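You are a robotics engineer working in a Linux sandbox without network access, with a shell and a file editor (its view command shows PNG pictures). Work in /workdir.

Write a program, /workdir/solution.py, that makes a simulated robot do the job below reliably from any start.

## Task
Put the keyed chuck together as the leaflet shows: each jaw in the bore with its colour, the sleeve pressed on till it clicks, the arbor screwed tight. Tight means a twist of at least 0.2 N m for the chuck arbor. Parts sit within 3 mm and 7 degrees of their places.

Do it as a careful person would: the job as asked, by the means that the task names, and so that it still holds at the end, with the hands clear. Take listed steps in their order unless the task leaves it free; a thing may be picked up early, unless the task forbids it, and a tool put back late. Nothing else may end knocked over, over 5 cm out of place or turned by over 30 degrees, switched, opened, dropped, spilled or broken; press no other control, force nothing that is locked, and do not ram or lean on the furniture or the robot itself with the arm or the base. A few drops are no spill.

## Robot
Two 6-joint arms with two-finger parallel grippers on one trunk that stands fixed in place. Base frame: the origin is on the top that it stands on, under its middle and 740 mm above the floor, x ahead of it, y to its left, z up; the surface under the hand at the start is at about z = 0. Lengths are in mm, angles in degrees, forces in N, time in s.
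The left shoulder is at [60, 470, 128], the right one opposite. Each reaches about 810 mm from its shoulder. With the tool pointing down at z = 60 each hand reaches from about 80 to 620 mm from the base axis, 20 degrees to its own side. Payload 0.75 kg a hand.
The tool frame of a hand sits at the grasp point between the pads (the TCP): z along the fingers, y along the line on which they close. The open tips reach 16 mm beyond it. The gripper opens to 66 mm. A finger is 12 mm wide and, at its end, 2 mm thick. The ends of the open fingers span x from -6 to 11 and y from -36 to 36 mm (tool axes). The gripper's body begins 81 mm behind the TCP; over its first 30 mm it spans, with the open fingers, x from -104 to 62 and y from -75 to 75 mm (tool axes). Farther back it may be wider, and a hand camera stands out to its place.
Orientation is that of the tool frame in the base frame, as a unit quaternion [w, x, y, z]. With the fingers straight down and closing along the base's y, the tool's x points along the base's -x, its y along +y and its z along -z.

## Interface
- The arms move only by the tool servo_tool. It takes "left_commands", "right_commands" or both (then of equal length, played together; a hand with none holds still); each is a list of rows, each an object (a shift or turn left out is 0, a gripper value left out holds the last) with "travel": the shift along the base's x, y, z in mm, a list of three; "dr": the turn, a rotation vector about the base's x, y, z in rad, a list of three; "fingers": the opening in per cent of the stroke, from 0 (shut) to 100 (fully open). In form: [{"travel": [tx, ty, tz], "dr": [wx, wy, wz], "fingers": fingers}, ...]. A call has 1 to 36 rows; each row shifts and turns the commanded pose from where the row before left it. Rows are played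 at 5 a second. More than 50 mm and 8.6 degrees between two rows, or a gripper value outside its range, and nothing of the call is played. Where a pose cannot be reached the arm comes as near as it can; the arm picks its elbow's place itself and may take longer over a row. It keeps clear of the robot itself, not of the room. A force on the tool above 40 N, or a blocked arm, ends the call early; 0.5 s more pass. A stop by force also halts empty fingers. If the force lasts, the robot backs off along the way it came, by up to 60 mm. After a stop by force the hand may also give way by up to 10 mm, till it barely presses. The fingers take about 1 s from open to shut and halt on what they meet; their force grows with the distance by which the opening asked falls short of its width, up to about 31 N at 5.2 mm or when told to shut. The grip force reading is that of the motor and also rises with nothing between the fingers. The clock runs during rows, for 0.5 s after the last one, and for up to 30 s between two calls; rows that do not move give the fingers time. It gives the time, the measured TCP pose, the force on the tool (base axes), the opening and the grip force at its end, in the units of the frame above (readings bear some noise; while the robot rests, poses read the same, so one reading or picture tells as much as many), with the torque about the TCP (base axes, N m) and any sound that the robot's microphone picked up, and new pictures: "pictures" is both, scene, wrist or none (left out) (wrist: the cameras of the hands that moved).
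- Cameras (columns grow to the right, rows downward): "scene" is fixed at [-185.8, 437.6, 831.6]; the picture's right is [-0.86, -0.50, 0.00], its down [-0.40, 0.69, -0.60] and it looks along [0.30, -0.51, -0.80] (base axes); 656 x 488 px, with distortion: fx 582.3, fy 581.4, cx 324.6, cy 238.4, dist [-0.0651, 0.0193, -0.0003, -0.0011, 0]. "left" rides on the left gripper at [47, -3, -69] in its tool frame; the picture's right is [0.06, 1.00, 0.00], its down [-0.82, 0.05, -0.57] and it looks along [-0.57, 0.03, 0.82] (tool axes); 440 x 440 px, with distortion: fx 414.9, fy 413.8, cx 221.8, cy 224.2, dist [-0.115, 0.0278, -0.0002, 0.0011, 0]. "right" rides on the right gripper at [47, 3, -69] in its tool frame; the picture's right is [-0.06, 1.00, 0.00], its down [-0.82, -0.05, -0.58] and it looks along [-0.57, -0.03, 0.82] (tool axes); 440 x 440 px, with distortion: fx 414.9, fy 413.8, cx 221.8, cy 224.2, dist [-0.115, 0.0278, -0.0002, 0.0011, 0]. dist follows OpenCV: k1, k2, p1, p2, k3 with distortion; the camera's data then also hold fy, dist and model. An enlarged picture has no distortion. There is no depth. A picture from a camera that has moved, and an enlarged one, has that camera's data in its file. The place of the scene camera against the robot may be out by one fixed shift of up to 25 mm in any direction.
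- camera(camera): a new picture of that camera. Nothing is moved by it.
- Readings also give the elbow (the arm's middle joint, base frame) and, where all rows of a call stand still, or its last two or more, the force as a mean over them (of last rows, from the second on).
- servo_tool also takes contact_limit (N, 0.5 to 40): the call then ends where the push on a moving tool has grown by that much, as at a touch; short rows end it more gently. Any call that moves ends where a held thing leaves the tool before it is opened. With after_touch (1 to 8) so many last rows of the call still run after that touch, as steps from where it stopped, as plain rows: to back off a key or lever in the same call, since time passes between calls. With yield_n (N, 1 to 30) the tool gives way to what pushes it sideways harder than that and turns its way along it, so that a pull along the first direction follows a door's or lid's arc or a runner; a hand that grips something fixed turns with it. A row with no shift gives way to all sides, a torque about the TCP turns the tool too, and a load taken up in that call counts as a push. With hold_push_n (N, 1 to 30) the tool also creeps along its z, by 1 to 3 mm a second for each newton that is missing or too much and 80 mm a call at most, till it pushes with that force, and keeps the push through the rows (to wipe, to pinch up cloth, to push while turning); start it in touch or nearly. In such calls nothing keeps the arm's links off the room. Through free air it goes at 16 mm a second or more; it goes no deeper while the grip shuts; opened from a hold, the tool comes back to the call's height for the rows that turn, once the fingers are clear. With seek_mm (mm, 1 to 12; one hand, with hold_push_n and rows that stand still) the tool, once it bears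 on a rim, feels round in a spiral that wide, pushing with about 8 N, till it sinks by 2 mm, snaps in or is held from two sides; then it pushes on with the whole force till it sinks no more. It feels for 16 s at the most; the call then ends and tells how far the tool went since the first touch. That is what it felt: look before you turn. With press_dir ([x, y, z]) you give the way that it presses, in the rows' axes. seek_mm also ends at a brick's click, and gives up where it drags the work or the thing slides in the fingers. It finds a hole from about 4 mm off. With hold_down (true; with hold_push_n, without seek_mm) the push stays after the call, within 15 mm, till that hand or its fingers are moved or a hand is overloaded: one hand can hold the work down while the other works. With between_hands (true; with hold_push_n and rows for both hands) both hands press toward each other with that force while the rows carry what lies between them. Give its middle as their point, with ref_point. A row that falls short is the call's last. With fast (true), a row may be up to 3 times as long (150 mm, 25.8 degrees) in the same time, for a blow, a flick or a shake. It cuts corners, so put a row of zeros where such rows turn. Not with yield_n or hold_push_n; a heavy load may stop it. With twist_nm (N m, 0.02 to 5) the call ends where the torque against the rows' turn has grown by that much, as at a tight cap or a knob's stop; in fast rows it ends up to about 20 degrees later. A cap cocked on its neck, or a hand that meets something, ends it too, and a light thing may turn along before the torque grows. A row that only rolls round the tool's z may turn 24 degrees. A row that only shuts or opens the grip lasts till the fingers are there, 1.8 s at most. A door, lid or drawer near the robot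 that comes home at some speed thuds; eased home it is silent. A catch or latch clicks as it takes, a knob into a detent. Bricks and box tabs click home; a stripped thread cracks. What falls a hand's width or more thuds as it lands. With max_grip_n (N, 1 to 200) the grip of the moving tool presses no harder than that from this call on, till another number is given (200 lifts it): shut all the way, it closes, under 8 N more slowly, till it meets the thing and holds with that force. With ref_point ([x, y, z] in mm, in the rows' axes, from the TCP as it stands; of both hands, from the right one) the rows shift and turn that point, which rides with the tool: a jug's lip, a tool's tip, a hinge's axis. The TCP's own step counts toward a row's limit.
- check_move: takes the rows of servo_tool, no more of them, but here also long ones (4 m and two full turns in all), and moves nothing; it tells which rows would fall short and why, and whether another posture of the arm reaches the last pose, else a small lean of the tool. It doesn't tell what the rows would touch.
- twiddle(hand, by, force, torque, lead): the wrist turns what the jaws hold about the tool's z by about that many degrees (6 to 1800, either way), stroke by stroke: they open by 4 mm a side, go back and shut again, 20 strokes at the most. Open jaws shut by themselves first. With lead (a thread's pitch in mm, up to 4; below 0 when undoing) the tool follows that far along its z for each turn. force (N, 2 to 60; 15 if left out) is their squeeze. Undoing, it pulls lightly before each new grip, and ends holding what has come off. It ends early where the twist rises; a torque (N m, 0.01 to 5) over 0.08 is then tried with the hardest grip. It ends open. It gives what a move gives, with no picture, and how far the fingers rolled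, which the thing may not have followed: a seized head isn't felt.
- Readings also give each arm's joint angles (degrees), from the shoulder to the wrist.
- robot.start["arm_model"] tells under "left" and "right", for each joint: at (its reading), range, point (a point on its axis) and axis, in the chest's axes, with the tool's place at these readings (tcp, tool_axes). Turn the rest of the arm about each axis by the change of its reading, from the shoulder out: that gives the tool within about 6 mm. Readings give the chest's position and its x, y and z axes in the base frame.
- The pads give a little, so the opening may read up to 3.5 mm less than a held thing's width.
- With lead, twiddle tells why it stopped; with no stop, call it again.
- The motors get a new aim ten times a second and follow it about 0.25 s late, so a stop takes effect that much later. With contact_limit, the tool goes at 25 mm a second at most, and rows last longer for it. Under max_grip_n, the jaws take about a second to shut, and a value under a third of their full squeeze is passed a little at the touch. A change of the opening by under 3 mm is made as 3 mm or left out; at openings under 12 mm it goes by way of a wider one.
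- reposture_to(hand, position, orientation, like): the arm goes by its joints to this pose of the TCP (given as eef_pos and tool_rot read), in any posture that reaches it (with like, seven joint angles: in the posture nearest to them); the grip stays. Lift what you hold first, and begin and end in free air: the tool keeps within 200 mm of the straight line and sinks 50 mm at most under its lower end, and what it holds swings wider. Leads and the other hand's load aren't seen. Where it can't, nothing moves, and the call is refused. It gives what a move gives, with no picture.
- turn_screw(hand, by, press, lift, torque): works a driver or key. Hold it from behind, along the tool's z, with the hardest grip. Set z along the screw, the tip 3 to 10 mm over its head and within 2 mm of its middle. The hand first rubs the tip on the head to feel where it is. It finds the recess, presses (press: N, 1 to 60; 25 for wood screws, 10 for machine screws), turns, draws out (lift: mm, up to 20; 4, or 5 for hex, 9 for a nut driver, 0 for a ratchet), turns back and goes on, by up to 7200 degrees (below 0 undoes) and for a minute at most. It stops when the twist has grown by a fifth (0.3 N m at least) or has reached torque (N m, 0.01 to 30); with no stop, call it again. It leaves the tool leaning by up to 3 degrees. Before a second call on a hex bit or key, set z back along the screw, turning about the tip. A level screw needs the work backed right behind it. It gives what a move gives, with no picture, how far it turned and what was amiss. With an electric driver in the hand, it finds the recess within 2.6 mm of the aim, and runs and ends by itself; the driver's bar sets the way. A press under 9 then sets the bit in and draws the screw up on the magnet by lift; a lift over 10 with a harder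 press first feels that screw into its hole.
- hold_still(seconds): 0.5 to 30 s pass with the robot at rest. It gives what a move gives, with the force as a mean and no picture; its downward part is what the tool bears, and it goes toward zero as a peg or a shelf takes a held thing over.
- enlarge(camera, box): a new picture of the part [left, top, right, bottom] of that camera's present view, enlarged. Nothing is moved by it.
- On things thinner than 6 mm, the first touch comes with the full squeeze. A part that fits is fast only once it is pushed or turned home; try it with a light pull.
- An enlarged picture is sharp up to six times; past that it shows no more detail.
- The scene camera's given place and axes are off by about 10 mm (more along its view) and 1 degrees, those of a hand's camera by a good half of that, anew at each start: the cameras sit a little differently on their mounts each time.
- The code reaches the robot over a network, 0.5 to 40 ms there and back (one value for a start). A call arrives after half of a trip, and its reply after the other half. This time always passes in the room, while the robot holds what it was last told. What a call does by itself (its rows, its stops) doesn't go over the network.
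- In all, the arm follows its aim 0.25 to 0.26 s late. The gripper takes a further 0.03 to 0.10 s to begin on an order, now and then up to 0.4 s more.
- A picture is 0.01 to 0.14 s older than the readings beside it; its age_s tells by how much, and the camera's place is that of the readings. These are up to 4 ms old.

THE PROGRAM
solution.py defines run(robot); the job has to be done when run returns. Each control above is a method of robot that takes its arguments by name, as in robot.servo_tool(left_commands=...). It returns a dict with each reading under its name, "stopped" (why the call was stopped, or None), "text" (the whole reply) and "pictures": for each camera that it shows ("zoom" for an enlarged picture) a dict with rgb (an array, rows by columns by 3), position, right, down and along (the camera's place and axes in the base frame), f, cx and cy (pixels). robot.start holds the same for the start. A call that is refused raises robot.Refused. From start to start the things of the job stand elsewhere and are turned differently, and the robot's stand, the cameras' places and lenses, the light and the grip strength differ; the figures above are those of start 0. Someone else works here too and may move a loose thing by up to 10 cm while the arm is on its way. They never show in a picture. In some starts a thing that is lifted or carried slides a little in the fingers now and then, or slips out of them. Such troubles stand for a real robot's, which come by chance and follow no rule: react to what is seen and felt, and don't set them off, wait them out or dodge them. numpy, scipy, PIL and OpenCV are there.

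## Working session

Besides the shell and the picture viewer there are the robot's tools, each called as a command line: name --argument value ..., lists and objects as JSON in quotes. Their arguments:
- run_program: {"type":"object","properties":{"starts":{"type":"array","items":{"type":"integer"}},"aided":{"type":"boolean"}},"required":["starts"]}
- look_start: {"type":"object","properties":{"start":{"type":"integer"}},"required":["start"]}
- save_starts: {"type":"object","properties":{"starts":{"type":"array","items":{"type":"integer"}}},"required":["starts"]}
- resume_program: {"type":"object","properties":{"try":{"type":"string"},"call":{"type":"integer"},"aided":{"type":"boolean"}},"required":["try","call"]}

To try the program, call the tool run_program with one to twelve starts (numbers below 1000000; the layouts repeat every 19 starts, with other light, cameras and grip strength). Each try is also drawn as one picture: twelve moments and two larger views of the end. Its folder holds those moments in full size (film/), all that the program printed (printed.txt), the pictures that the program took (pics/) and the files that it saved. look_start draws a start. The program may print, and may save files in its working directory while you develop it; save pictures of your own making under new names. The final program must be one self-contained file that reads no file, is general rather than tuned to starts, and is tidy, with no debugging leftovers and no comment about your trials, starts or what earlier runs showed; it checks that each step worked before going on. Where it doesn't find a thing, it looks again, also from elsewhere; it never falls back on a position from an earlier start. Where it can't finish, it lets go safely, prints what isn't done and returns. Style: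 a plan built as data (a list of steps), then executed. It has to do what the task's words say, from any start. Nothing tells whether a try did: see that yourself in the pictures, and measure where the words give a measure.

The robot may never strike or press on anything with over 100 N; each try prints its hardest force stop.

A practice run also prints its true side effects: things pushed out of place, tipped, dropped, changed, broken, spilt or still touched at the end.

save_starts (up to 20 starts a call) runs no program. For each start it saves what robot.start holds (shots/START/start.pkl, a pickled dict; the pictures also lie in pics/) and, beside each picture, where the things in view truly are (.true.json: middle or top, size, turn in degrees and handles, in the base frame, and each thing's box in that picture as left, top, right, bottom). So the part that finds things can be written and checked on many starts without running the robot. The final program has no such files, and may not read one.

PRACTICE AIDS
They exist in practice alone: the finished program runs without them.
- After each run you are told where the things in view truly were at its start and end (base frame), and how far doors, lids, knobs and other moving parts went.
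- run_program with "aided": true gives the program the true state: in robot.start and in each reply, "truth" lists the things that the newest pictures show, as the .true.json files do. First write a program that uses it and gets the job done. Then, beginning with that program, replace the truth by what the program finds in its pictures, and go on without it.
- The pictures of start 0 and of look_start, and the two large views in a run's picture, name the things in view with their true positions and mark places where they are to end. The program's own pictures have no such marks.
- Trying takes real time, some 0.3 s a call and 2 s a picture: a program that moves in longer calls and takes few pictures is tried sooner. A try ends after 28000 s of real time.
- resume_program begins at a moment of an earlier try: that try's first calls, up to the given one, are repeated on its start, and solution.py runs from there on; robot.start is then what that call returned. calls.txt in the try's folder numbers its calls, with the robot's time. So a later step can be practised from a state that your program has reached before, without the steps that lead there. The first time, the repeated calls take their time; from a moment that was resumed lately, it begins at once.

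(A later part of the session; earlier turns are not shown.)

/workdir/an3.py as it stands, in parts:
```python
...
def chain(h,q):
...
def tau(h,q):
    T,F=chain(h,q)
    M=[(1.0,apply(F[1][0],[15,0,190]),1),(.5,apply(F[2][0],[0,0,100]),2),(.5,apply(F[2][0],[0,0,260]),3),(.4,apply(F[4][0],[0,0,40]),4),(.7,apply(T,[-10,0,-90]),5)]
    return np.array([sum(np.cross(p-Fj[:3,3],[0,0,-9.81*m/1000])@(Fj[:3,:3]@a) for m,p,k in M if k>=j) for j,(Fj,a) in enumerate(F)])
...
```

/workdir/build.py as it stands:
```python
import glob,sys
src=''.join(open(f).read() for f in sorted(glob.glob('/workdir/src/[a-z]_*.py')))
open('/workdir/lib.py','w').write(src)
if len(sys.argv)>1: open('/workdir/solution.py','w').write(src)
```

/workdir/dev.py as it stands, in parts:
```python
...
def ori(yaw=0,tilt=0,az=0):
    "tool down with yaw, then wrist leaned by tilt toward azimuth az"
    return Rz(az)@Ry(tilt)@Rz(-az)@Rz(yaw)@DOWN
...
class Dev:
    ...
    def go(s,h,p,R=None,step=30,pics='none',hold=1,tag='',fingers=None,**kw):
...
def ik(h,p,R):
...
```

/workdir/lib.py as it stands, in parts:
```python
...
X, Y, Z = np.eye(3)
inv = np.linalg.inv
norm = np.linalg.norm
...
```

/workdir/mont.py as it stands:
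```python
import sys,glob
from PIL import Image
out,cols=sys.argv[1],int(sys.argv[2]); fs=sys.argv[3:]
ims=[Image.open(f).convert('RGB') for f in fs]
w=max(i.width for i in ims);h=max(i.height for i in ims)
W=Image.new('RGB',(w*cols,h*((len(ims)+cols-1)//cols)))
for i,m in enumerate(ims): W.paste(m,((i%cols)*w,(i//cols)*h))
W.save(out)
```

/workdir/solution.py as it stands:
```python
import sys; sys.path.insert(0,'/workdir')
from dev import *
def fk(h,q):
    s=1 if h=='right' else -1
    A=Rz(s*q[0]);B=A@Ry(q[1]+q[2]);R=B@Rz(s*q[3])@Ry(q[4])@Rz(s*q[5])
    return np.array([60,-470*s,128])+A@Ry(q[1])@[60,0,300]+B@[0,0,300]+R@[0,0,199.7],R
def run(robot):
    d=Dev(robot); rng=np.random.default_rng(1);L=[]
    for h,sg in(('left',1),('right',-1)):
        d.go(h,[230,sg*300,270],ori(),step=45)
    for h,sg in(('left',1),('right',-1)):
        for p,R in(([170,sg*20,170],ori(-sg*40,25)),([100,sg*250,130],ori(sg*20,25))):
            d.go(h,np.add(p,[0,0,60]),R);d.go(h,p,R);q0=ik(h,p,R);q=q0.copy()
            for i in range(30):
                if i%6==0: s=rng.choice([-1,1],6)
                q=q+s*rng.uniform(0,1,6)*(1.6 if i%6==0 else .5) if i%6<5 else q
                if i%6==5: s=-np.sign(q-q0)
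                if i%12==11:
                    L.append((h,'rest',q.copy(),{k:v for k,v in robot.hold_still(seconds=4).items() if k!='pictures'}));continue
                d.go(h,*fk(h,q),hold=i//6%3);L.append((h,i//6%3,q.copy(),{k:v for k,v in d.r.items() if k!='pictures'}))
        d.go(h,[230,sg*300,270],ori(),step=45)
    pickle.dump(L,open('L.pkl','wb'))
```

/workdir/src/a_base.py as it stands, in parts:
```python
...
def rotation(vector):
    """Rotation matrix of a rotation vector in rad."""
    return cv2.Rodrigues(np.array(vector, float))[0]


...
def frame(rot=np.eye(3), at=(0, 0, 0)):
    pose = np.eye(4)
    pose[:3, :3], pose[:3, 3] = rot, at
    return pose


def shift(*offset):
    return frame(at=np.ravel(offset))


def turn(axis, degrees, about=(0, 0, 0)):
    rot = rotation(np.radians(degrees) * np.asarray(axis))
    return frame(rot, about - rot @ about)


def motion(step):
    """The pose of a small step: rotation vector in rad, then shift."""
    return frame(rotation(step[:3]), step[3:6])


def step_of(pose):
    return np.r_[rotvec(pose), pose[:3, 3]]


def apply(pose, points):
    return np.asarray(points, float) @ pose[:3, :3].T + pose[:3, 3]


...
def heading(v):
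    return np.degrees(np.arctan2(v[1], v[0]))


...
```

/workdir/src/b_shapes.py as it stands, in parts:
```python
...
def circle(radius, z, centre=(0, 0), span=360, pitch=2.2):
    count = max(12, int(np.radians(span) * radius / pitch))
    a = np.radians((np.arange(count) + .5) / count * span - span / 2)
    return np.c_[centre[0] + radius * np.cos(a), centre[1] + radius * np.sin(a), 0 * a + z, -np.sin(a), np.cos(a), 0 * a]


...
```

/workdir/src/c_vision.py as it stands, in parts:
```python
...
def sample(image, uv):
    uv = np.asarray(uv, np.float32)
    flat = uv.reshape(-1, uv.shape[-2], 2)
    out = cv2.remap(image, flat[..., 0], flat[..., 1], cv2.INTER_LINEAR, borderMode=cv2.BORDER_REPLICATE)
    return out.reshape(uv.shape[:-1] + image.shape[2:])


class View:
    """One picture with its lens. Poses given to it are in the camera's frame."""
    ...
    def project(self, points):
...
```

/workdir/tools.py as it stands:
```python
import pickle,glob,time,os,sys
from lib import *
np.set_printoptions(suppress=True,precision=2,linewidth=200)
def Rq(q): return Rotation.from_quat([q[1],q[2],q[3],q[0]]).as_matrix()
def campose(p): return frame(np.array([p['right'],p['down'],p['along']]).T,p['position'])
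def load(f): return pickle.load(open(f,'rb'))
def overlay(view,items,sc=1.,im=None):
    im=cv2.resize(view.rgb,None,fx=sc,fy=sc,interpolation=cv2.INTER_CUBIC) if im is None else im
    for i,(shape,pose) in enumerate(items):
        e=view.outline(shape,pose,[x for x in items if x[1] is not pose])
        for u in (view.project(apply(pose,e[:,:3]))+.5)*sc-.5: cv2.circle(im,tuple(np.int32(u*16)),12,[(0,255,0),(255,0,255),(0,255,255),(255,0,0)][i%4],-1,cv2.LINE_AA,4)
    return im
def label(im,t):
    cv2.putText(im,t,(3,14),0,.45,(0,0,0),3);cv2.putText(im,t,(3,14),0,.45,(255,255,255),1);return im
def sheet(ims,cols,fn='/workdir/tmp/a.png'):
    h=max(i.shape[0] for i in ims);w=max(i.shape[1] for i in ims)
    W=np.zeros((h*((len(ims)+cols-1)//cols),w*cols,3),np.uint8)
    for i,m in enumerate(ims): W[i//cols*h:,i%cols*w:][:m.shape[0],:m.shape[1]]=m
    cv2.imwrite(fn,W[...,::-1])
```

```bash
cd /workdir && cat > an4.py <<'EOF'
from tools import *
from an3 import chain,tau
def jac(h,q):
    T,F=chain(h,q);return np.array([np.r_[np.cross(Fj[:3,:3]@a,T[:3,3]-Fj[:3,3])/1000,Fj[:3,:3]@a] for Fj,a in F])
for s in(12,0):
  L=load(f'runs/013_start{s}/L.pkl')
  for b in range(4):
    B=L[b*30:b*30+30];h=B[0][0];Q=np.array([np.delete(r[h+'_joint angles'],2) for _,_,_,r in B]);C=np.array([x[2] for x in B])
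    TQ=np.array([jac(h,q)@np.r_[r[h+'_contact_force'],r[h+'_ft_torque']] for q,(_,_,_,r) in zip(Q,B)])
    U=C-Q;dq=np.diff(Q,axis=0,prepend=Q[:1])
    if s==12 and b==0:
        for i in range(30): print(str(B[i][1]).ljust(5),np.diff(C,axis=0,prepend=C[:1])[i],dq[i],U[i],TQ[i])
    o=[]
    for j in range(6):
        p,m=U[dq[:,j]>.15,j],U[dq[:,j]<-.15,j];k=np.polyfit(U[:,j],TQ[:,j],1)
        o.append([(p.mean()+m.mean())/2,(p.mean()-m.mean())/2,np.r_[p-p.mean(),m-m.mean()].std(),k[0],-k[1]/k[0],(TQ[:,j]-np.polyval(k,U[:,j])).std()/abs(k[0])])
    print(s,h,Q.mean(0),tau(h,Q.mean(0)));print(np.array(o).T)
EOF
python an4.py 2>&1 | grep -v Warn
```

```text
  o.append([(p.mean()+m.mean())/2,(p.mean()-m.mean())/2,np.r_[p-p.mean(),m-m.mean()].std(),k[0],-k[1]/k[0],(TQ[:,j]-np.polyval(k,U[:,j])).std()/abs(k[0])])
  ret = ret.dtype.type(ret / rcount)
0     [0. 0. 0. 0. 0. 0.] [0. 0. 0. 0. 0. 0.] [ 0.62  0.23 -0.64 -0.08  0.13  0.11] [-1.12 -0.97 -2.42  0.05 -1.3   0.05]
0     [-0.01  0.38  0.27  0.16 -0.39 -0.15] [ 0.   0.   0.   0.1 -0.2  0. ] [ 0.6   0.61 -0.37 -0.01 -0.07 -0.05] [-0.28 -1.37 -1.32  0.14 -0.13  0.  ]
0     [-0.23  0.07  0.2   0.1  -0.13 -0.38] [ 0.   0.   0.2  0.1  0.  -0.1] [ 0.38  0.68 -0.37 -0.01 -0.2  -0.32] [ 0.06 -1.56 -1.54  0.35 -0.31  0.08]
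0     [-0.14  0.24  0.49  0.48 -0.36 -0.27] [ 0.   0.   0.7  0.4 -0.6 -0.4] [ 0.24  0.92 -0.58  0.07  0.04 -0.19] [ 0.38 -1.28 -1.1   0.38  0.04  0.03]
0     [-0.14  0.08  0.48  0.26 -0.06 -0.31] [ 0.   0.1  0.6  0.6 -0.2 -0.3] [ 0.1   0.9  -0.7  -0.27  0.18 -0.2 ] [ 0.17 -1.35 -1.11  0.31  0.09  0.01]
0     [0. 0. 0. 0. 0. 0.] [0.  0.  0.1 0.  0.  0. ] [ 0.1   0.9  -0.8  -0.27  0.18 -0.2 ] [-0.19 -1.85 -1.32  0.23  0.17  0.  ]
1     [-0.06  0.85 -0.73  0.1   1.03  1.36] [-0.2  0.8 -0.2  0.1  0.8  1.1] [ 0.24  0.95 -1.33 -0.27  0.41  0.06] [ 1.49  0.46  3.67 -0.42  2.63  0.  ]
1     [-0.3   0.13 -0.42  0.25  0.26  0.38] [-0.2  0.3 -0.7  0.1  0.4  0.3] [ 0.14  0.78 -1.05 -0.12  0.27  0.14] [ 0.29 -0.41 -0.66  0.2  -0.09  0.01]
1     [-0.07  0.41 -0.34  0.39  0.1   0.4 ] [ 0.   0.2 -0.2  0.3  0.   0.7] [ 0.07  0.99 -1.19 -0.02  0.36 -0.16] [ 1.5   0.99  3.63 -0.41  2.27  0.02]
1     [-0.1   0.04 -0.43  0.43  0.44  0.24] [-0.1  0.1 -0.5  0.6  0.4  0.4] [ 0.07  0.93 -1.12 -0.19  0.4  -0.33] [ 1.28  0.16  3.21 -0.39  2.43  0.03]
1     [-0.14  0.   -0.32  0.36  0.42  0.14] [-0.2  0.1 -0.2  0.3  0.4  0. ] [ 0.13  0.83 -1.24 -0.13  0.42 -0.18] [ 0.78  0.39  1.48 -0.2   0.91  0.02]
rest  [0. 0. 0. 0. 0. 0.] [ 0.   0.  -0.1  0.1  0.  -0.1] [ 0.13  0.83 -1.14 -0.23  0.42 -0.08] [ 0.47  0.58  1.58 -0.32  0.94  0.02]
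2     [-1.54 -0.24  0.77  1.43  0.68  0.94] [-1.9  0.   0.2  1.5  0.6  0.7] [ 0.49  0.59 -0.57 -0.3   0.49  0.16] [-0.35 -0.66 -1.69  0.13 -1.33  0.01]
2     [-0.01 -0.34  0.46  0.41  0.44  0.33] [0.  0.  0.4 0.3 0.7 0.4] [ 0.48  0.25 -0.51 -0.19  0.24  0.09] [ 0.02 -0.05 -0.08 -0.17 -0.3   0.  ]
2     [-0.12 -0.38  0.11  0.42  0.03  0.41] [0.1 0.  0.  0.1 0.  0.6] [ 0.26 -0.13 -0.41  0.13  0.27 -0.1 ] [-1.4  -0.58 -2.68  0.03 -1.98  0.02]
2     [-0.08 -0.19  0.16  0.35  0.09  0.2 ] [-0.1  0.   0.4  0.5  0.   0.2] [ 0.27 -0.32 -0.65 -0.03  0.36 -0.1 ] [-1.62  0.07 -3.33  0.13 -2.74  0.01]
2     [-0.   -0.13  0.21  0.05  0.32  0.19] [0.  0.  0.1 0.  0.7 0.4] [ 0.27 -0.45 -0.54  0.03 -0.03 -0.31] [ 0.17  1.61  0.49 -0.37 -0.78 -0.02]
2     [0. 0. 0. 0. 0. 0.] [ 0.  -0.1 -0.1  0.1  0.   0. ] [ 0.27 -0.35 -0.44 -0.07 -0.03 -0.31] [-0.02  1.95  0.8  -0.5  -0.64  0.  ]
0     [-1.39  1.01  1.3   0.55 -0.87 -0.31] [-1.   0.   0.8  0.5 -0.7  0. ] [-0.12  0.66  0.06 -0.03 -0.2  -0.62] [-0.31 -1.33 -1.58  0.35 -0.31  0.06]
0     [-0.5   0.12  0.13  0.04 -0.13 -0.38] [-0.5  0.1  0.3  0.1 -0.1 -0.3] [-0.12  0.68 -0.11 -0.09 -0.23 -0.71] [ 0.14 -1.71 -1.17  0.42  0.29  0.03]
0     [-0.35  0.06  0.19  0.21 -0.33 -0.23] [-0.4  0.   0.3  0.  -0.5 -0.2] [-0.06  0.75 -0.23  0.12 -0.06 -0.73] [-0.03 -0.96 -0.44  0.14  0.48  0.01]
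0     [-0.29  0.42  0.36  0.18 -0.22 -0.18] [-0.5  0.2  0.6  0.6 -0.3 -0.4] [ 0.14  0.97 -0.46 -0.3   0.02 -0.52] [-0.23 -1.43 -0.93  0.15  0.22  0.03]
0     [-0.05  0.1   0.14  0.16 -0.16 -0.29] [ 0.   0.1  0.1  0.   0.  -0.1] [ 0.09  0.97 -0.42 -0.14 -0.14 -0.71] [ 0.08 -1.95 -1.21  0.4   0.42  0.  ]
rest  [0. 0. 0. 0. 0. 0.] [ 0.   0.   0.2  0.  -0.2 -0.1] [ 0.09  0.97 -0.62 -0.14  0.06 -0.61] [ 0.29 -1.38 -0.39  0.26  0.71  0.04]
1     [-1.21  0.96  1.47  1.1  -0.8   0.12] [-1.4  1.   1.2  1.  -0.8 -0.1] [ 0.27  0.92 -0.35 -0.04  0.06 -0.38] [-0.01 -1.79 -1.14  0.37  0.39  0.01]
1     [-0.24  0.11  0.07  0.25 -0.39  0.15] [ 0.   0.1  0.1  0.3 -0.3  0. ] [ 0.03  0.93 -0.39 -0.08 -0.03 -0.23] [ 0.28 -1.53 -0.61  0.3   0.61 -0.  ]
1     [-0.38  0.26  0.07  0.48 -0.2   0.15] [-0.3  0.2  0.   0.3 -0.2  0.4] [-0.06  0.99 -0.31  0.1  -0.03 -0.49] [ 0.19 -1.55 -0.65  0.26  0.63 -0.02]
1     [-0.42  0.06  0.37  0.09 -0.2   0.12] [-0.5  0.   0.6  0.2 -0.2  0. ] [ 0.02  1.05 -0.54 -0.01 -0.03 -0.37] [-0.28 -1.48 -1.09  0.26  0.24 -0.03]
1     [-0.42  0.2   0.49  0.31 -0.35  0.26] [-0.3  0.2  0.7  0.3 -0.6  0.1] [-0.1   1.05 -0.76  0.    0.22 -0.21] [ 0.41 -1.29 -0.5   0.29  0.53  0.  ]
1     [0. 0. 0. 0. 0. 0.] [ 0.   0.   0.1  0.1 -0.1  0. ] [-0.1   1.05 -0.86 -0.1   0.32 -0.21] [-0.46 -1.36 -1.21  0.21  0.03 -0.01]
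12 left [61.59 29.08 68.93 28.7  96.75 28.47] [ 0.    9.91  4.79 -0.4  -0.17  0.02]
[[  nan   nan -0.82   nan  0.16 -0.29]
 [  nan   nan  0.37   nan  0.15  0.18]
 [ 0.18  0.08  0.2   0.13  0.13  0.22]
 [-1.   -1.35 -3.24  0.44  0.7  -0.01]
 [ 0.22  0.14 -0.76 -0.28 -0.07  1.18]
 [ 0.65  0.64  0.39  0.63  1.58  2.2 ]]
12 left [ 65.69 -18.34 125.16  16.33  81.82  77.11] [ 0.    3.45  4.67 -0.18 -0.13 -0.01]
[[  nan  0.98  0.39   nan -1.   -1.01]
 [  nan  0.46  0.26   nan  0.21  0.01]
 [ 0.15  0.13  0.17  0.09  0.13  0.14]
 [-0.57 -0.97 -2.68 -0.25 -0.69 -0.02]
 [-0.17  1.56  0.59 -0.26 -0.68 -0.48]
 [ 0.38  0.44  0.31  0.79  1.02  1.65]]
12 right [64.28 28.05 65.25 25.18 94.46 29.51] [ 0.    9.94  4.94 -0.36 -0.06  0.02]
[[-0.07 -0.39 -0.52  0.14  0.38 -0.3 ]
 [ 0.1   0.74  0.26  0.11  0.14  0.14]
 [ 0.07  0.15  0.13  0.14  0.17  0.13]
 [-2.5  -0.82 -7.06  0.06 -6.06 -0.04]
 [-0.13  0.96 -0.62  3.99  0.26 -0.26]
 [ 0.45  1.31  0.33  5.3   0.35  0.62]]
12 right [ 59.56 -16.1  130.39  21.99  78.29  73.35] [ 0.    3.5   4.4  -0.25 -0.19 -0.01]
[[-0.73  0.51  0.4   0.77 -0.6  -1.28]
 [ 0.12  0.47  0.38  0.14  0.1  -0.05]
 [ 0.17  0.11  0.12  0.14  0.17  0.17]
 [ 0.03 -1.81 -3.45 -0.22 -0.67  0.03]
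 [ 7.01  0.49  0.3   0.75 -1.48 -1.09]
 [ 8.05  0.29  0.21  1.81  0.78  1.04]]
0 left [61.72 29.51 68.49 28.64 96.84 28.44] [ 0.    9.96  4.79 -0.4  -0.17  0.02]
[[  nan   nan -0.32   nan  0.07 -0.25]
 [  nan   nan  0.24   nan  0.08  0.12]
 [ 0.1   0.15  0.15  0.1   0.15  0.16]
 [-2.34 -0.78 -4.77  0.55 -0.99 -0.02]
 [ 0.03 -0.78 -0.31 -0.24  0.04  0.47]
 [ 0.34  1.    0.28  0.47  1.45  1.17]]
0 left [ 65.58 -17.9  125.11  16.43  81.69  76.79] [ 0.    3.5   4.66 -0.18 -0.13 -0.01]
[[  nan  0.56  0.49   nan -0.86 -0.6 ]
 [  nan  0.4   0.38   nan  0.15 -0.09]
 [ 0.13  0.15  0.15  0.12  0.1   0.19]
 [ 0.08 -1.13 -3.68 -0.19  0.96 -0.01]
 [ 0.25  1.07  0.58 -0.54 -1.1   0.65]
 [ 3.06  0.35  0.15  0.93  0.69  2.15]]
0 right [64.14 27.97 65.48 25.51 94.53 29.36] [ 0.    9.93  4.93 -0.36 -0.07  0.02]
[[ 0.11 -0.22 -0.76 -0.27  0.39 -0.17]
 [ 0.13  0.82  0.23  0.18  0.22  0.13]
 [ 0.07  0.09  0.24  0.13  0.14  0.15]
 [-1.94 -0.73 -5.05 -0.03 -2.37 -0.04]
 [ 0.02  1.08 -0.83 -6.4   0.13 -0.25]
 [ 0.4   0.91  0.3   6.04  0.83  0.42]]
0 right [ 59.35 -16.48 130.81  22.3   78.11  73.04] [ 0.    3.44  4.4  -0.25 -0.19 -0.01]
[[-0.49  0.84  0.04  0.47 -0.38 -1.02]
 [ 0.05  0.43  0.24  0.16  0.21  0.01]
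 [ 0.15  0.11  0.09  0.12  0.12  0.21]
 [ 0.15 -1.6  -4.13 -0.31 -0.4   0.02]
 [ 0.76  0.86 -0.04  0.39 -1.46 -0.77]
 [ 1.25  0.18  0.15  0.92  1.29  1.15]]
```

```bash
cd /workdir && python - <<'EOF'
s=open('solution.py').read()
a=s.index("    for h,sg in(('left',1),('right',-1)):\n        for p,R")
s=s[:a]+'''    h='right';p,R=[170,-20,170],ori(40,25)
    d.go(h,np.add(p,[0,0,60]),R);d.go(h,p,R);q0=ik(h,p,R);q=q0.copy()
    for i,(n,st) in enumerate(((12,0),(35,.06),(45,-.06),(1,4),(12,0),(1,-4),(12,0),(12,.3),(12,-.3))):
        for k in range(n):
            q=q+st*np.array([1,-1,1,1,1,1]);d.go(h,*fk(h,q),hold=0);L.append((h,0,q.copy(),{k:v for k,v in d.r.items() if k!='pictures'}))
    pickle.dump(L,open('L.pkl','wb'))
'''
open('solution.py','w').write(s)
EOF
```

```text
(no output)
```

run_program --starts '[12]' --aided true

```text
start 12: the program ran to its end; ended at 115 s after 146 calls; force stops 0; side effects: none; picture: runs/014_start12/film.png
truly, at the start (base frame, mm): chuck body on its stand middle [188.0, 10.0, 50.0], turned -9.0 degrees; red chuck jaw middle [210.0, 253.0, 36.0], turned -83.0 degrees; yellow chuck jaw middle [217.0, 198.0, 36.0], turned -83.0 degrees; blue chuck jaw middle [223.0, 143.0, 36.0], turned -83.0 degrees; split nut half middle [98.0, 167.0, 14.0], turned -23.0 degrees; split nut half middle [131.0, 289.0, 11.0], turned 112.0 degrees; back ring middle [116.0, -224.0, 20.0], turned -92.0 degrees; knurled sleeve middle [175.0, -118.0, 28.0], turned 173.0 degrees; chuck arbor middle [216.0, -288.0, 14.0], turned -97.0 degrees; chuck leaflet middle [401.0, -13.0, 133.0], turned -92.0 degrees; jaw board middle [172.0, 193.0, 16.0], turned -83.0 degrees; sleeve board middle [158.0, -178.0, 13.0], turned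 -92.0 degrees
truly, at the end (base frame, mm): chuck body on its stand middle [188.0, 10.0, 50.0], turned -9.0 degrees; red chuck jaw middle [210.0, 253.0, 36.0], turned -83.0 degrees; yellow chuck jaw middle [217.0, 198.0, 36.0], turned -83.0 degrees; blue chuck jaw middle [223.0, 143.0, 36.0], turned -83.0 degrees; split nut half middle [98.0, 167.0, 14.0], turned -23.0 degrees; split nut half middle [131.0, 289.0, 11.0], turned 112.0 degrees; back ring middle [116.0, -224.0, 20.0], turned -92.0 degrees; knurled sleeve middle [175.0, -118.0, 28.0], turned 173.0 degrees; chuck arbor middle [216.0, -288.0, 14.0], turned -97.0 degrees; sleeve board middle [158.0, -178.0, 13.0], turned -92.0 degrees; chuck leaflet middle [401.0, -13.0, 133.0], turned -92.0 degrees; jaw board middle [172.0, 193.0, 16.0], turned -83.0 degrees
```

```bash
cd /workdir && python -c "import matplotlib" ; cat > an5.py <<'EOF'
from tools import *
from dev import ik
L=load('runs/014_start12/L.pkl');h='right'
Q=np.array([np.delete(r[h+'_joint angles'],2) for _,_,_,r in L]);C=np.array([x[2] for x in L])
Q2=np.array([ik(h,r[h+'_eef_pos'],Rq(r[h+'_tool_rot'])) for _,_,_,r in L])
ims=[]
for j in range(6):
    im=np.full((300,720,3),255,np.uint8)
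    for A,c in((C,(0,0,0)),(Q,(255,0,0)),(Q2,(0,0,255))):
        y=(A[:,j]-C[:,j].mean())*50;cv2.polylines(im,[np.int32(np.c_[np.arange(len(y))*5,150-y])],False,c,1,cv2.LINE_AA)
    ims.append(label(im,f'q{j}'))
sheet(ims,2)
EOF
python an5.py
```

```text
Traceback (most recent call last):
  File "<string>", line 1, in <module>
    import matplotlib
ModuleNotFoundError: No module named 'matplotlib'
```

View /workdir/tmp/a.png

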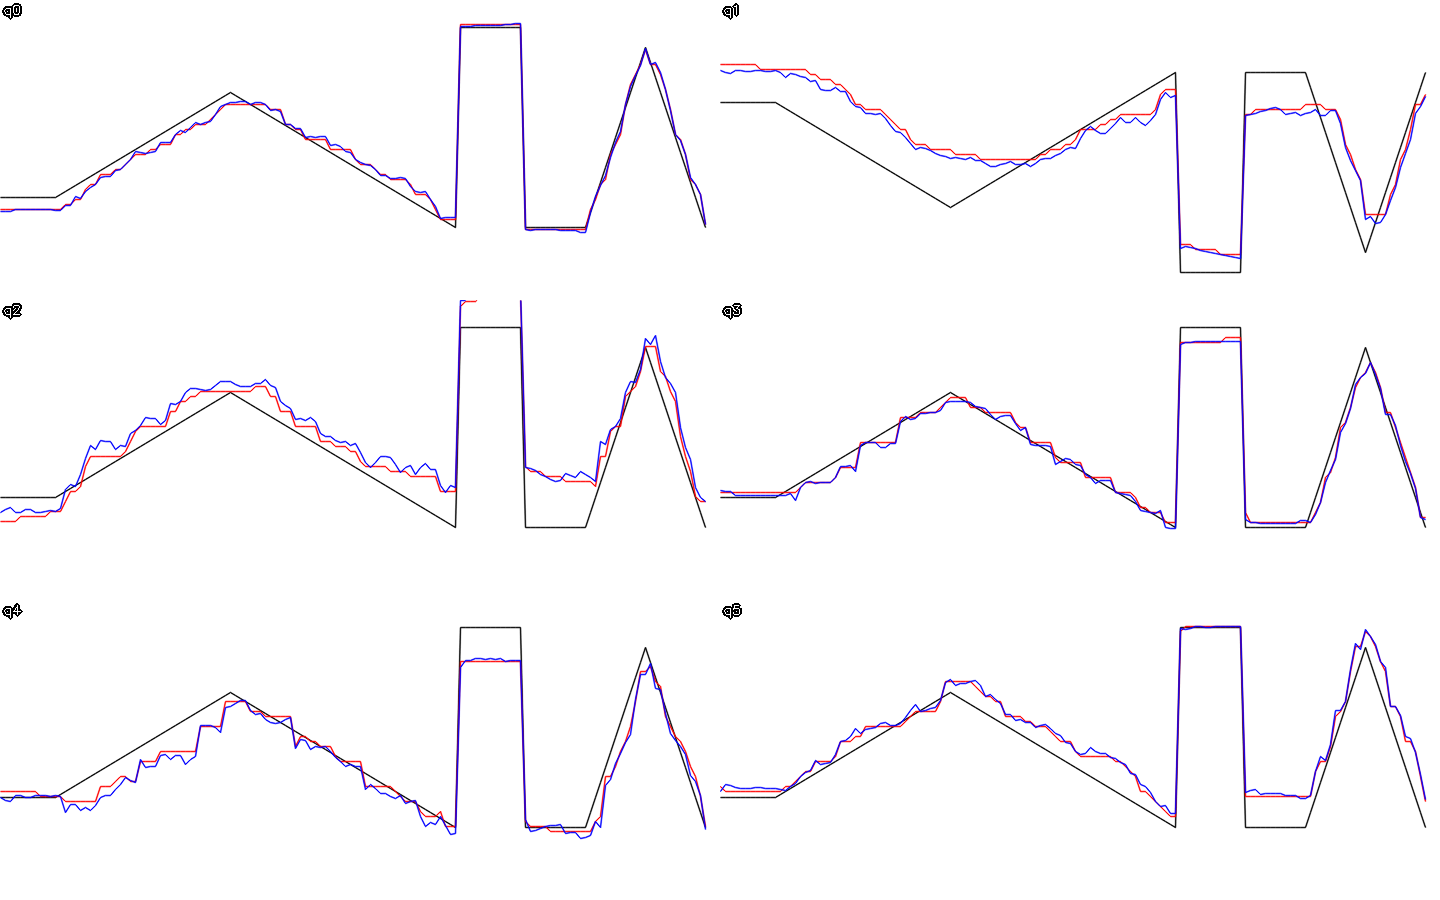

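```bash
cd /workdir
python - <<'EOF'
from tools import *
ims=[]
for s in range(1,11):
    for h in('left','right'):
        ims.append(label(cv2.resize(cv2.imread(f'runs/012_start{s}/{h}_s1.png')[...,::-1].copy(),(352,352),interpolation=cv2.INTER_AREA),f'{s}'))
sheet(ims,5)
EOF
```

```text
(no output)
```

View /workdir/tmp/a.png

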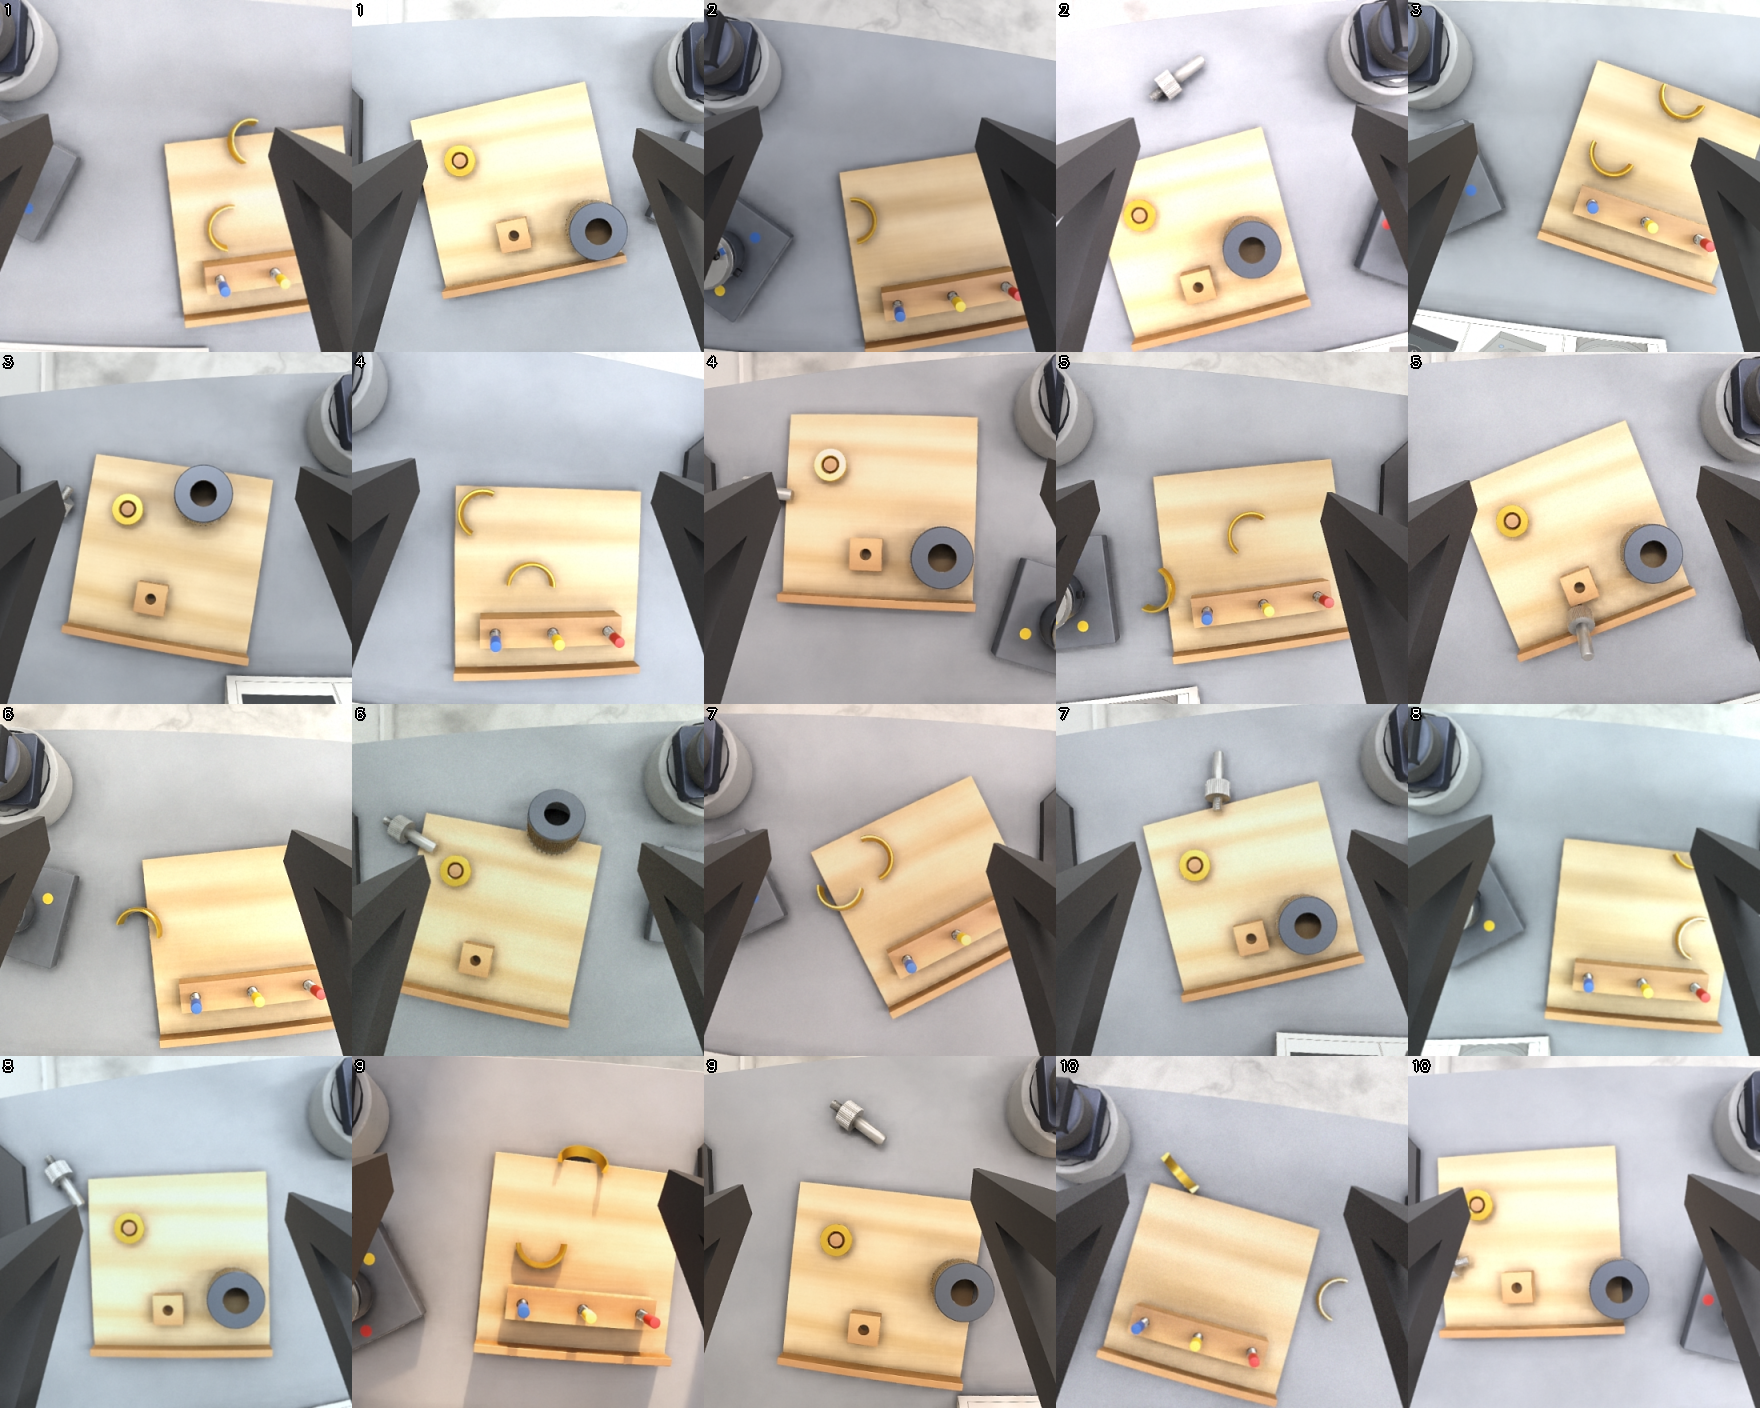

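```bash
cd /workdir && ls runs/009_start12/g*.png && python mont.py tmp/a.png 3 runs/009_start12/g*.png && grep -n "g{" -B6 -A3 runs/009_start12/solution.py | head -40
```

```text
runs/009_start12/g0.png
runs/009_start12/g1.png
runs/009_start12/g2.png
runs/009_start12/g2z.png
runs/009_start12/g3z.png
```

View /workdir/tmp/a.png

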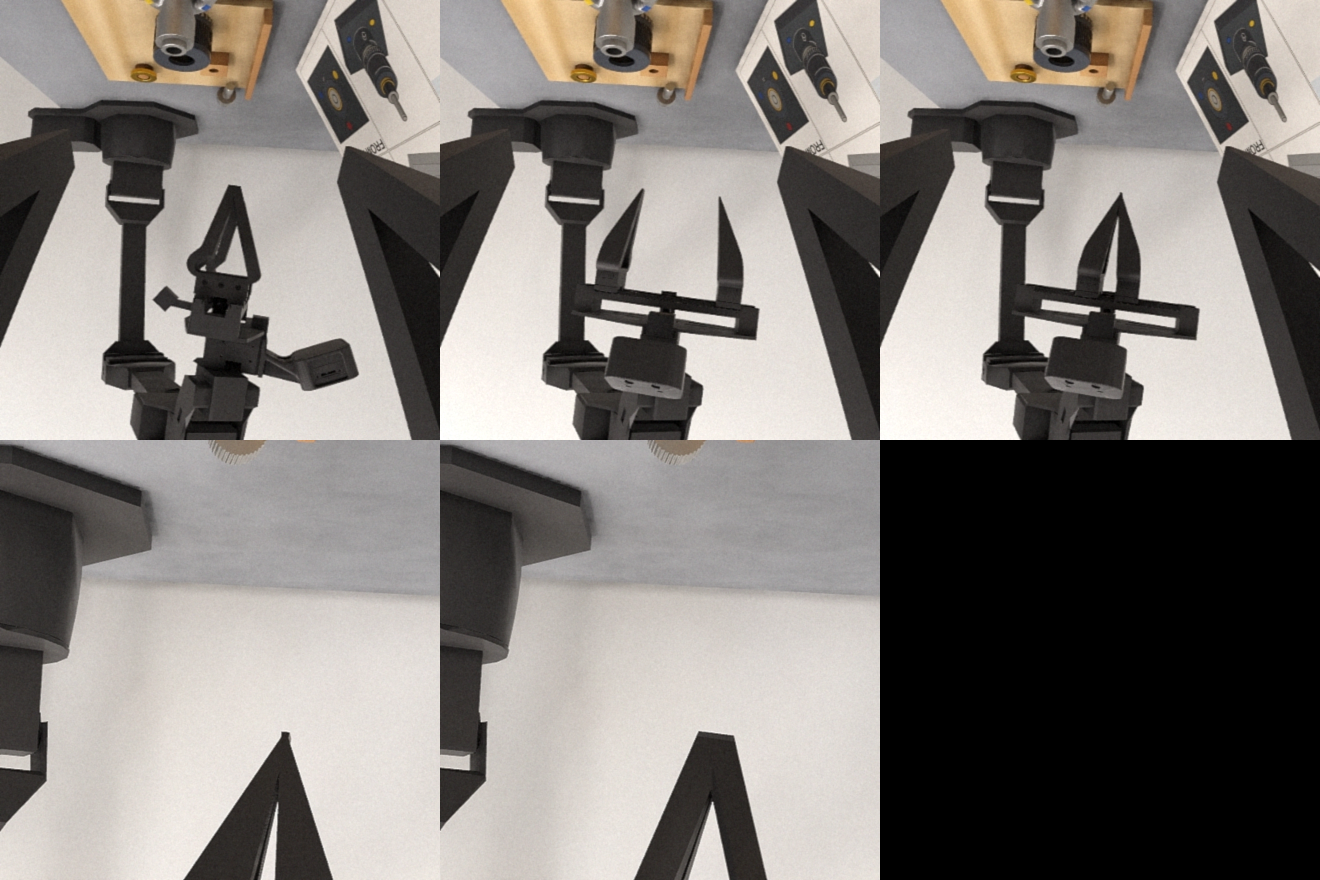

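```bash
cd /workdir && cat > src/d_model.py <<'EOF'


# ---------------------------------------------------------------- the arms' kinematics and their calibration

SIDES = {'left': 1, 'right': -1}
UPPER_ARM, FOREARM, HAND = np.array([60., 0, 300]), 300., 199.7
JOINT_LOW, JOINT_HIGH = np.array([-30, -95, 8, -100, 15, -168]), np.array([74.5, 66, 160, 100, 123, 168])
MASSES = [(1, 1., (15, 0, 190)), (2, .5, (0, 0, 100)), (2, .5, (0, 0, 260)), (4, .4, (0, 0, 40)), (5, .7, (-10, 0, 110))]


def shoulder(side):
    return np.array([60., 470 * side, 128])


def chain(side, q):
    """The tool pose at these joint angles, with each joint's frame and axis."""
    axes = [-side * Z, Y, Y, -side * Z, Y, -side * Z]
    links = [shoulder(side), (0, 0, 0), UPPER_ARM, Z * FOREARM, (0, 0, 0), (0, 0, 0)]
    frames, pose = [], np.eye(4)
    for axis, link, value in zip(axes, links, q):
        pose = pose @ frame(rotation(np.radians(value) * axis), link)
        frames.append(pose)
    return pose @ shift(Z * HAND), np.array(frames), np.array([f[:3, :3] @ axis for f, axis in zip(frames, axes)])


def joints_for(side, poses):
    """Joint angles for one tool pose or a stack of them; NaN where the wrist cannot get there."""
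    wrist = poses[..., :3, 3] - HAND * poses[..., :3, 2] - shoulder(side)
    swing, span, upper = np.arctan2(wrist[..., 1], wrist[..., 0]), norm(wrist, axis=-1), norm(UPPER_ARM)
    lean = np.arccos(wrist[..., 2] / span)
    with np.errstate(invalid='ignore'):
        first = lean - np.arccos((upper ** 2 + span ** 2 - FOREARM ** 2) / (2 * upper * span)) - np.arctan2(*UPPER_ARM[::2])
        second = lean + np.arccos((FOREARM ** 2 + span ** 2 - upper ** 2) / (2 * FOREARM * span))
    c, s, cf, sf = np.cos(swing), np.sin(swing), np.cos(second), np.sin(second)
    forearm = np.stack([np.stack(row, -1) for row in ((c * cf, s * cf, -sf), (-s, c, 0 * c), (c * sf, s * sf, cf))], -2)
    m = forearm @ poses[..., :3, :3]
    twist, roll = np.arctan2(m[..., 1, 2], m[..., 0, 2]), np.arctan2(m[..., 2, 1], -m[..., 2, 0])
    return np.degrees(np.stack([-side * swing, first, second - first, -side * twist, np.arccos(m[..., 2, 2]), -side * roll], -1))


def joint_margin(q):
    return np.nan_to_num(np.minimum(q - JOINT_LOW, JOINT_HIGH - q).min(-1), nan=-99)


def twists(pose, axes, points):
    """Steps of a pose, in its own frame, per degree about each of the axes."""
    return np.radians(np.c_[axes @ pose[:3, :3], np.cross(axes, pose[:3, 3] - points) @ pose[:3, :3]]).T


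class ArmModel:
    """Where an arm's camera truly is for given joint readings.

    Its 30 numbers, six of each: joint offsets, joint gains, sag per N m, the base's error and the camera mount's error.
    """
    SPREAD = np.array([[3] * 6, [.6] * 6, [.01, .1, .15, .6, .5, .3], [.2, .2, .2, 1.5, 1.5, 1.5], [.6, .6, .6, 5, 5, 5]]).ravel()
    MIDDLE, SCALE = np.array([62, 10, 90, 20, 88, 20]), np.r_[[np.radians(1)] * 3, 1, 1, 1]

    def __init__(self, side, mount):
        self.side, self.mount, self.errors = side, mount, np.zeros((5, 6))

    def causes(self, q):
        _, frames, axes = chain(self.side, q)
        load = np.zeros(6)
        for link, mass, place in MASSES:
            levers = apply(frames[link], place) - frames[:link + 1, :3, 3]
            load[:link + 1] += (np.cross(levers, -Z * mass * 9.81e-3) * axes[:link + 1]).sum(1)
        return np.array([np.ones(6), np.radians(q - self.MIDDLE), load - (0, 7, 4.8, 0, 0, 0)])

    def base(self):
        return shift(shoulder(self.side)) @ motion(self.errors[3] * self.SCALE) @ shift(-shoulder(self.side))

    def lens(self):
        return self.mount @ motion(self.errors[4] * self.SCALE)

    def camera(self, q, slopes=False):
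        causes = self.causes(q)
        tool, frames, axes = chain(self.side, q + (causes * self.errors[:3]).sum(0))
        camera = tool @ self.lens()
        if not slopes:
            return self.base() @ camera
        joints, slide = twists(camera, axes, frames[:, :3, 3]), np.r_[np.zeros((3, 3)), camera[:3, :3].T]
        return self.base() @ camera, np.hstack(
            [*(joints * cause for cause in causes), twists(camera, np.eye(3), shoulder(self.side)), slide, np.diag(self.SCALE)])

    def readings(self, camera, exact=True):
        """The joint readings that put the camera at a pose; for a stack of poses, to within half a degree."""
        true = joints_for(self.side, inv(self.base()) @ camera @ inv(self.lens()))
        q = true - self.errors[0] - self.errors[1] * np.radians(true - self.MIDDLE)
        return true - (self.causes(q) * self.errors[:3]).sum(0) if exact and np.isfinite(q).all() else q


class Calibration:
    """Fits both arms' models, and the places of things that stand flat on the table, to all sightings of them."""
    JITTER = np.r_[[np.radians(.12)] * 3, .3, .3, .3]

    def __init__(self, models):
        self.models, self.places, self.sightings = models, [], []

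    def new_place(self, pose):
        self.places.append(np.array([*pose[:2, 3], heading(pose[:3, 0])]))
        return len(self.places) - 1

    def pose(self, place):
        x, y, yaw = self.places[place]
        return shift(x, y, 0) @ turn(Z, yaw)

    def add(self, hand, q, place, seen, information):
        rot, at = seen[:3, :3], seen[:3, 3]
        carry = np.block([[rot, np.zeros((3, 3))], [np.cross(at, rot.T).T, rot]])
        doubt = carry @ inv(information / 6 + 1e-6 * np.eye(6)) @ carry.T + np.diag(self.JITTER ** 2)
        self.sightings.append((hand, q, place, seen, np.linalg.cholesky(inv(doubt)).T))
        self.solve()

    def misfit(self, sighting):
        hand, q, place, seen, weight = sighting
        camera, slopes = self.models[hand].camera(q, True)
        pose = self.pose(place)
        moves = np.c_[np.r_[np.zeros((3, 2)), camera[:2, :3].T], twists(camera, Z[None], pose[:3, 3])]
        return weight @ step_of(inv(camera) @ pose @ inv(seen)), -weight @ slopes, weight @ moves

    def solve(self):
        hands = list(self.models)
        for _ in range(3):
            state = np.concatenate([self.models[hand].errors.ravel() for hand in hands] + self.places)
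            prior = np.r_[np.tile(ArmModel.SPREAD, 2) ** -2., np.zeros(3 * len(self.places))]
            normal, push = np.diag(prior + 1e-6), -prior * state
            for sighting in self.sightings:
                error, by_arm, by_place = self.misfit(sighting)
                index = np.r_[30 * hands.index(sighting[0]) + np.arange(30), 60 + 3 * sighting[2] + np.arange(3)]
                slopes = np.c_[by_arm, by_place]
                trust = 1 / np.sqrt(1 + error @ error / 16)
                normal[np.ix_(index, index)] += trust * slopes.T @ slopes
                push[index] -= trust * slopes.T @ error
            state = state + np.linalg.solve(normal, push)
            for i, hand in enumerate(hands):
                self.models[hand].errors = state[30 * i:30 * i + 30].reshape(5, 6)
            self.places = list(state[60:].reshape(-1, 3))
EOF
python build.py; cat > an6.py <<'EOF'
from tools import *
D=load('tmp/an1.pkl')
def mount(side):
    R=np.array([[-.0602,-.817,-.5736],[.9982,-.0492,-.0347],[0,-.5746,.8185]]);t=np.array([47,2.9,-69.5])
    if side==1: R=np.diag([1,-1,1])@R@np.diag([-1,1,1]);t=t*[1,-1,1]
    return frame(Rotation.from_matrix(R).as_matrix(),t)
if __name__=='__main__':
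 for run in('011_start0','011_start12'):
  for mode in(0,.5,1):
    C=Calibration({h:ArmModel(s,mount(s)) for h,s in SIDES.items()});C.new_place(D[run,'left'][0]['Tw']);pe=[];t0=time.time()
    for h,s in SIDES.items():
        for i,r in enumerate([r for r in D[run,h] if r['s']>.7]):
            q=np.delete(r['r'][h+'_joint angles'],2)*(1-mode)+mode*joints_for(s,r['cam']@inv(mount(s)))
            e=step_of(inv(C.pose(0)@shift(0,0,60))@C.models[h].camera(q)@r['T']@shift(0,0,60));pe.append((i,norm(e[3:])))
            C.add(h,q,0,r['T'],r['H'])
    E=np.array([step_of(inv(C.pose(0)@shift(0,0,60))@C.models[h].camera(q)@T@shift(0,0,60)) for h,q,_,T,_ in C.sightings])
    print(run,mode,np.degrees(E[:,:3].std(0)),E[:,3:].std(0),C.places[0],'chi',np.median([norm(C.misfit(s)[0]) for s in C.sightings]),round(time.time()-t0,1))
    if mode==.5: print(np.array([e for i,e in pe if i<14]))
EOF
python an6.py
```

```text
011_start0 0 [0.09 0.14 0.15] [0.37 0.31 0.57] [137.3   21.42 128.5 ] chi 0.8733305470139268 7.6
011_start0 0.5 [0.08 0.13 0.15] [0.3  0.24 0.53] [137.14  21.22 128.47] chi 0.7083179614897093 8.0
[ 5.92  6.04  3.85  0.98  0.41  0.39  0.19  0.21  0.3   0.37  0.66  0.29  1.8   1.34 10.45  1.06  4.41  1.08  0.46  0.5   0.27  0.34  0.46  1.05  0.91  1.06  1.06  0.94]
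011_start0 1 [0.09 0.13 0.15] [0.29 0.24 0.52] [137.    21.02 128.44] chi 0.7125696075949053 8.0
011_start12 0 [0.12 0.13 0.13] [0.29 0.29 0.46] [186.18   7.91  -8.48] chi 0.8838263714985053 7.0
011_start12 0.5 [0.12 0.12 0.12] [0.19 0.23 0.41] [186.76   8.14  -8.49] chi 0.6637193407543479 7.0
[17.38  4.38  2.55  0.97  0.75  0.45  0.36  0.33  0.32  1.11  1.19  0.73  0.79  0.41 19.67  5.63  1.57  0.71  0.3   0.59  0.44  0.04  1.5   1.3   0.78  0.31  0.57  0.39]
011_start12 1 [0.12 0.12 0.12] [0.17 0.21 0.41] [187.34   8.38  -8.5 ] chi 0.6150059783538602 6.9
```

```bash
cd /workdir && cat > an7.py <<'EOF'
from tools import *
from an6 import mount,D
def calib(run):
    C=Calibration({h:ArmModel(s,mount(s)) for h,s in SIDES.items()});C.new_place(D[run,'left'][0]['Tw'])
    for h,s in SIDES.items():
        for r in [r for r in D[run,h] if r['s']>.7 and 'r' not in r['f'][-7:]]: C.add(h,joints_for(s,r['cam']@inv(mount(s))),0,r['T'],r['H'])
    return C
if __name__=='__main__':
  ims=[]
  for run in('011_start0','011_start12'):
    C=calib(run)
    for h,n in(('left','jaw board'),('right','sleeve board')):
        d=load(f'runs/{run}/{h}_s1.pkl');v=View(d['pic']);t=[t for t in d['truth'] if t['name']==n][0]
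        cam=C.models[h].camera(joints_for(SIDES[h],campose(d['pic'])@inv(mount(SIDES[h]))))
        W=shift(*t['centre'][:2],0)@turn(Z,t['yaw']);g=np.arange(-110,110,1/3)
        z=31 if h=='left' else 25
        P=np.stack([*np.meshgrid(g,-g),np.full((len(g),len(g)),z)],-1)
        im=sample(v.rgb,v.project(apply(inv(cam)@W,P)))
        for k in range(-100,101,20):
            for l in range(-100,101,20): cv2.circle(im,((k+110)*3,(l+110)*3),1,(255,0,0),-1)
        ims.append(im)
  sheet(ims,2)
EOF
python an7.py
```

```text
(no output)
```

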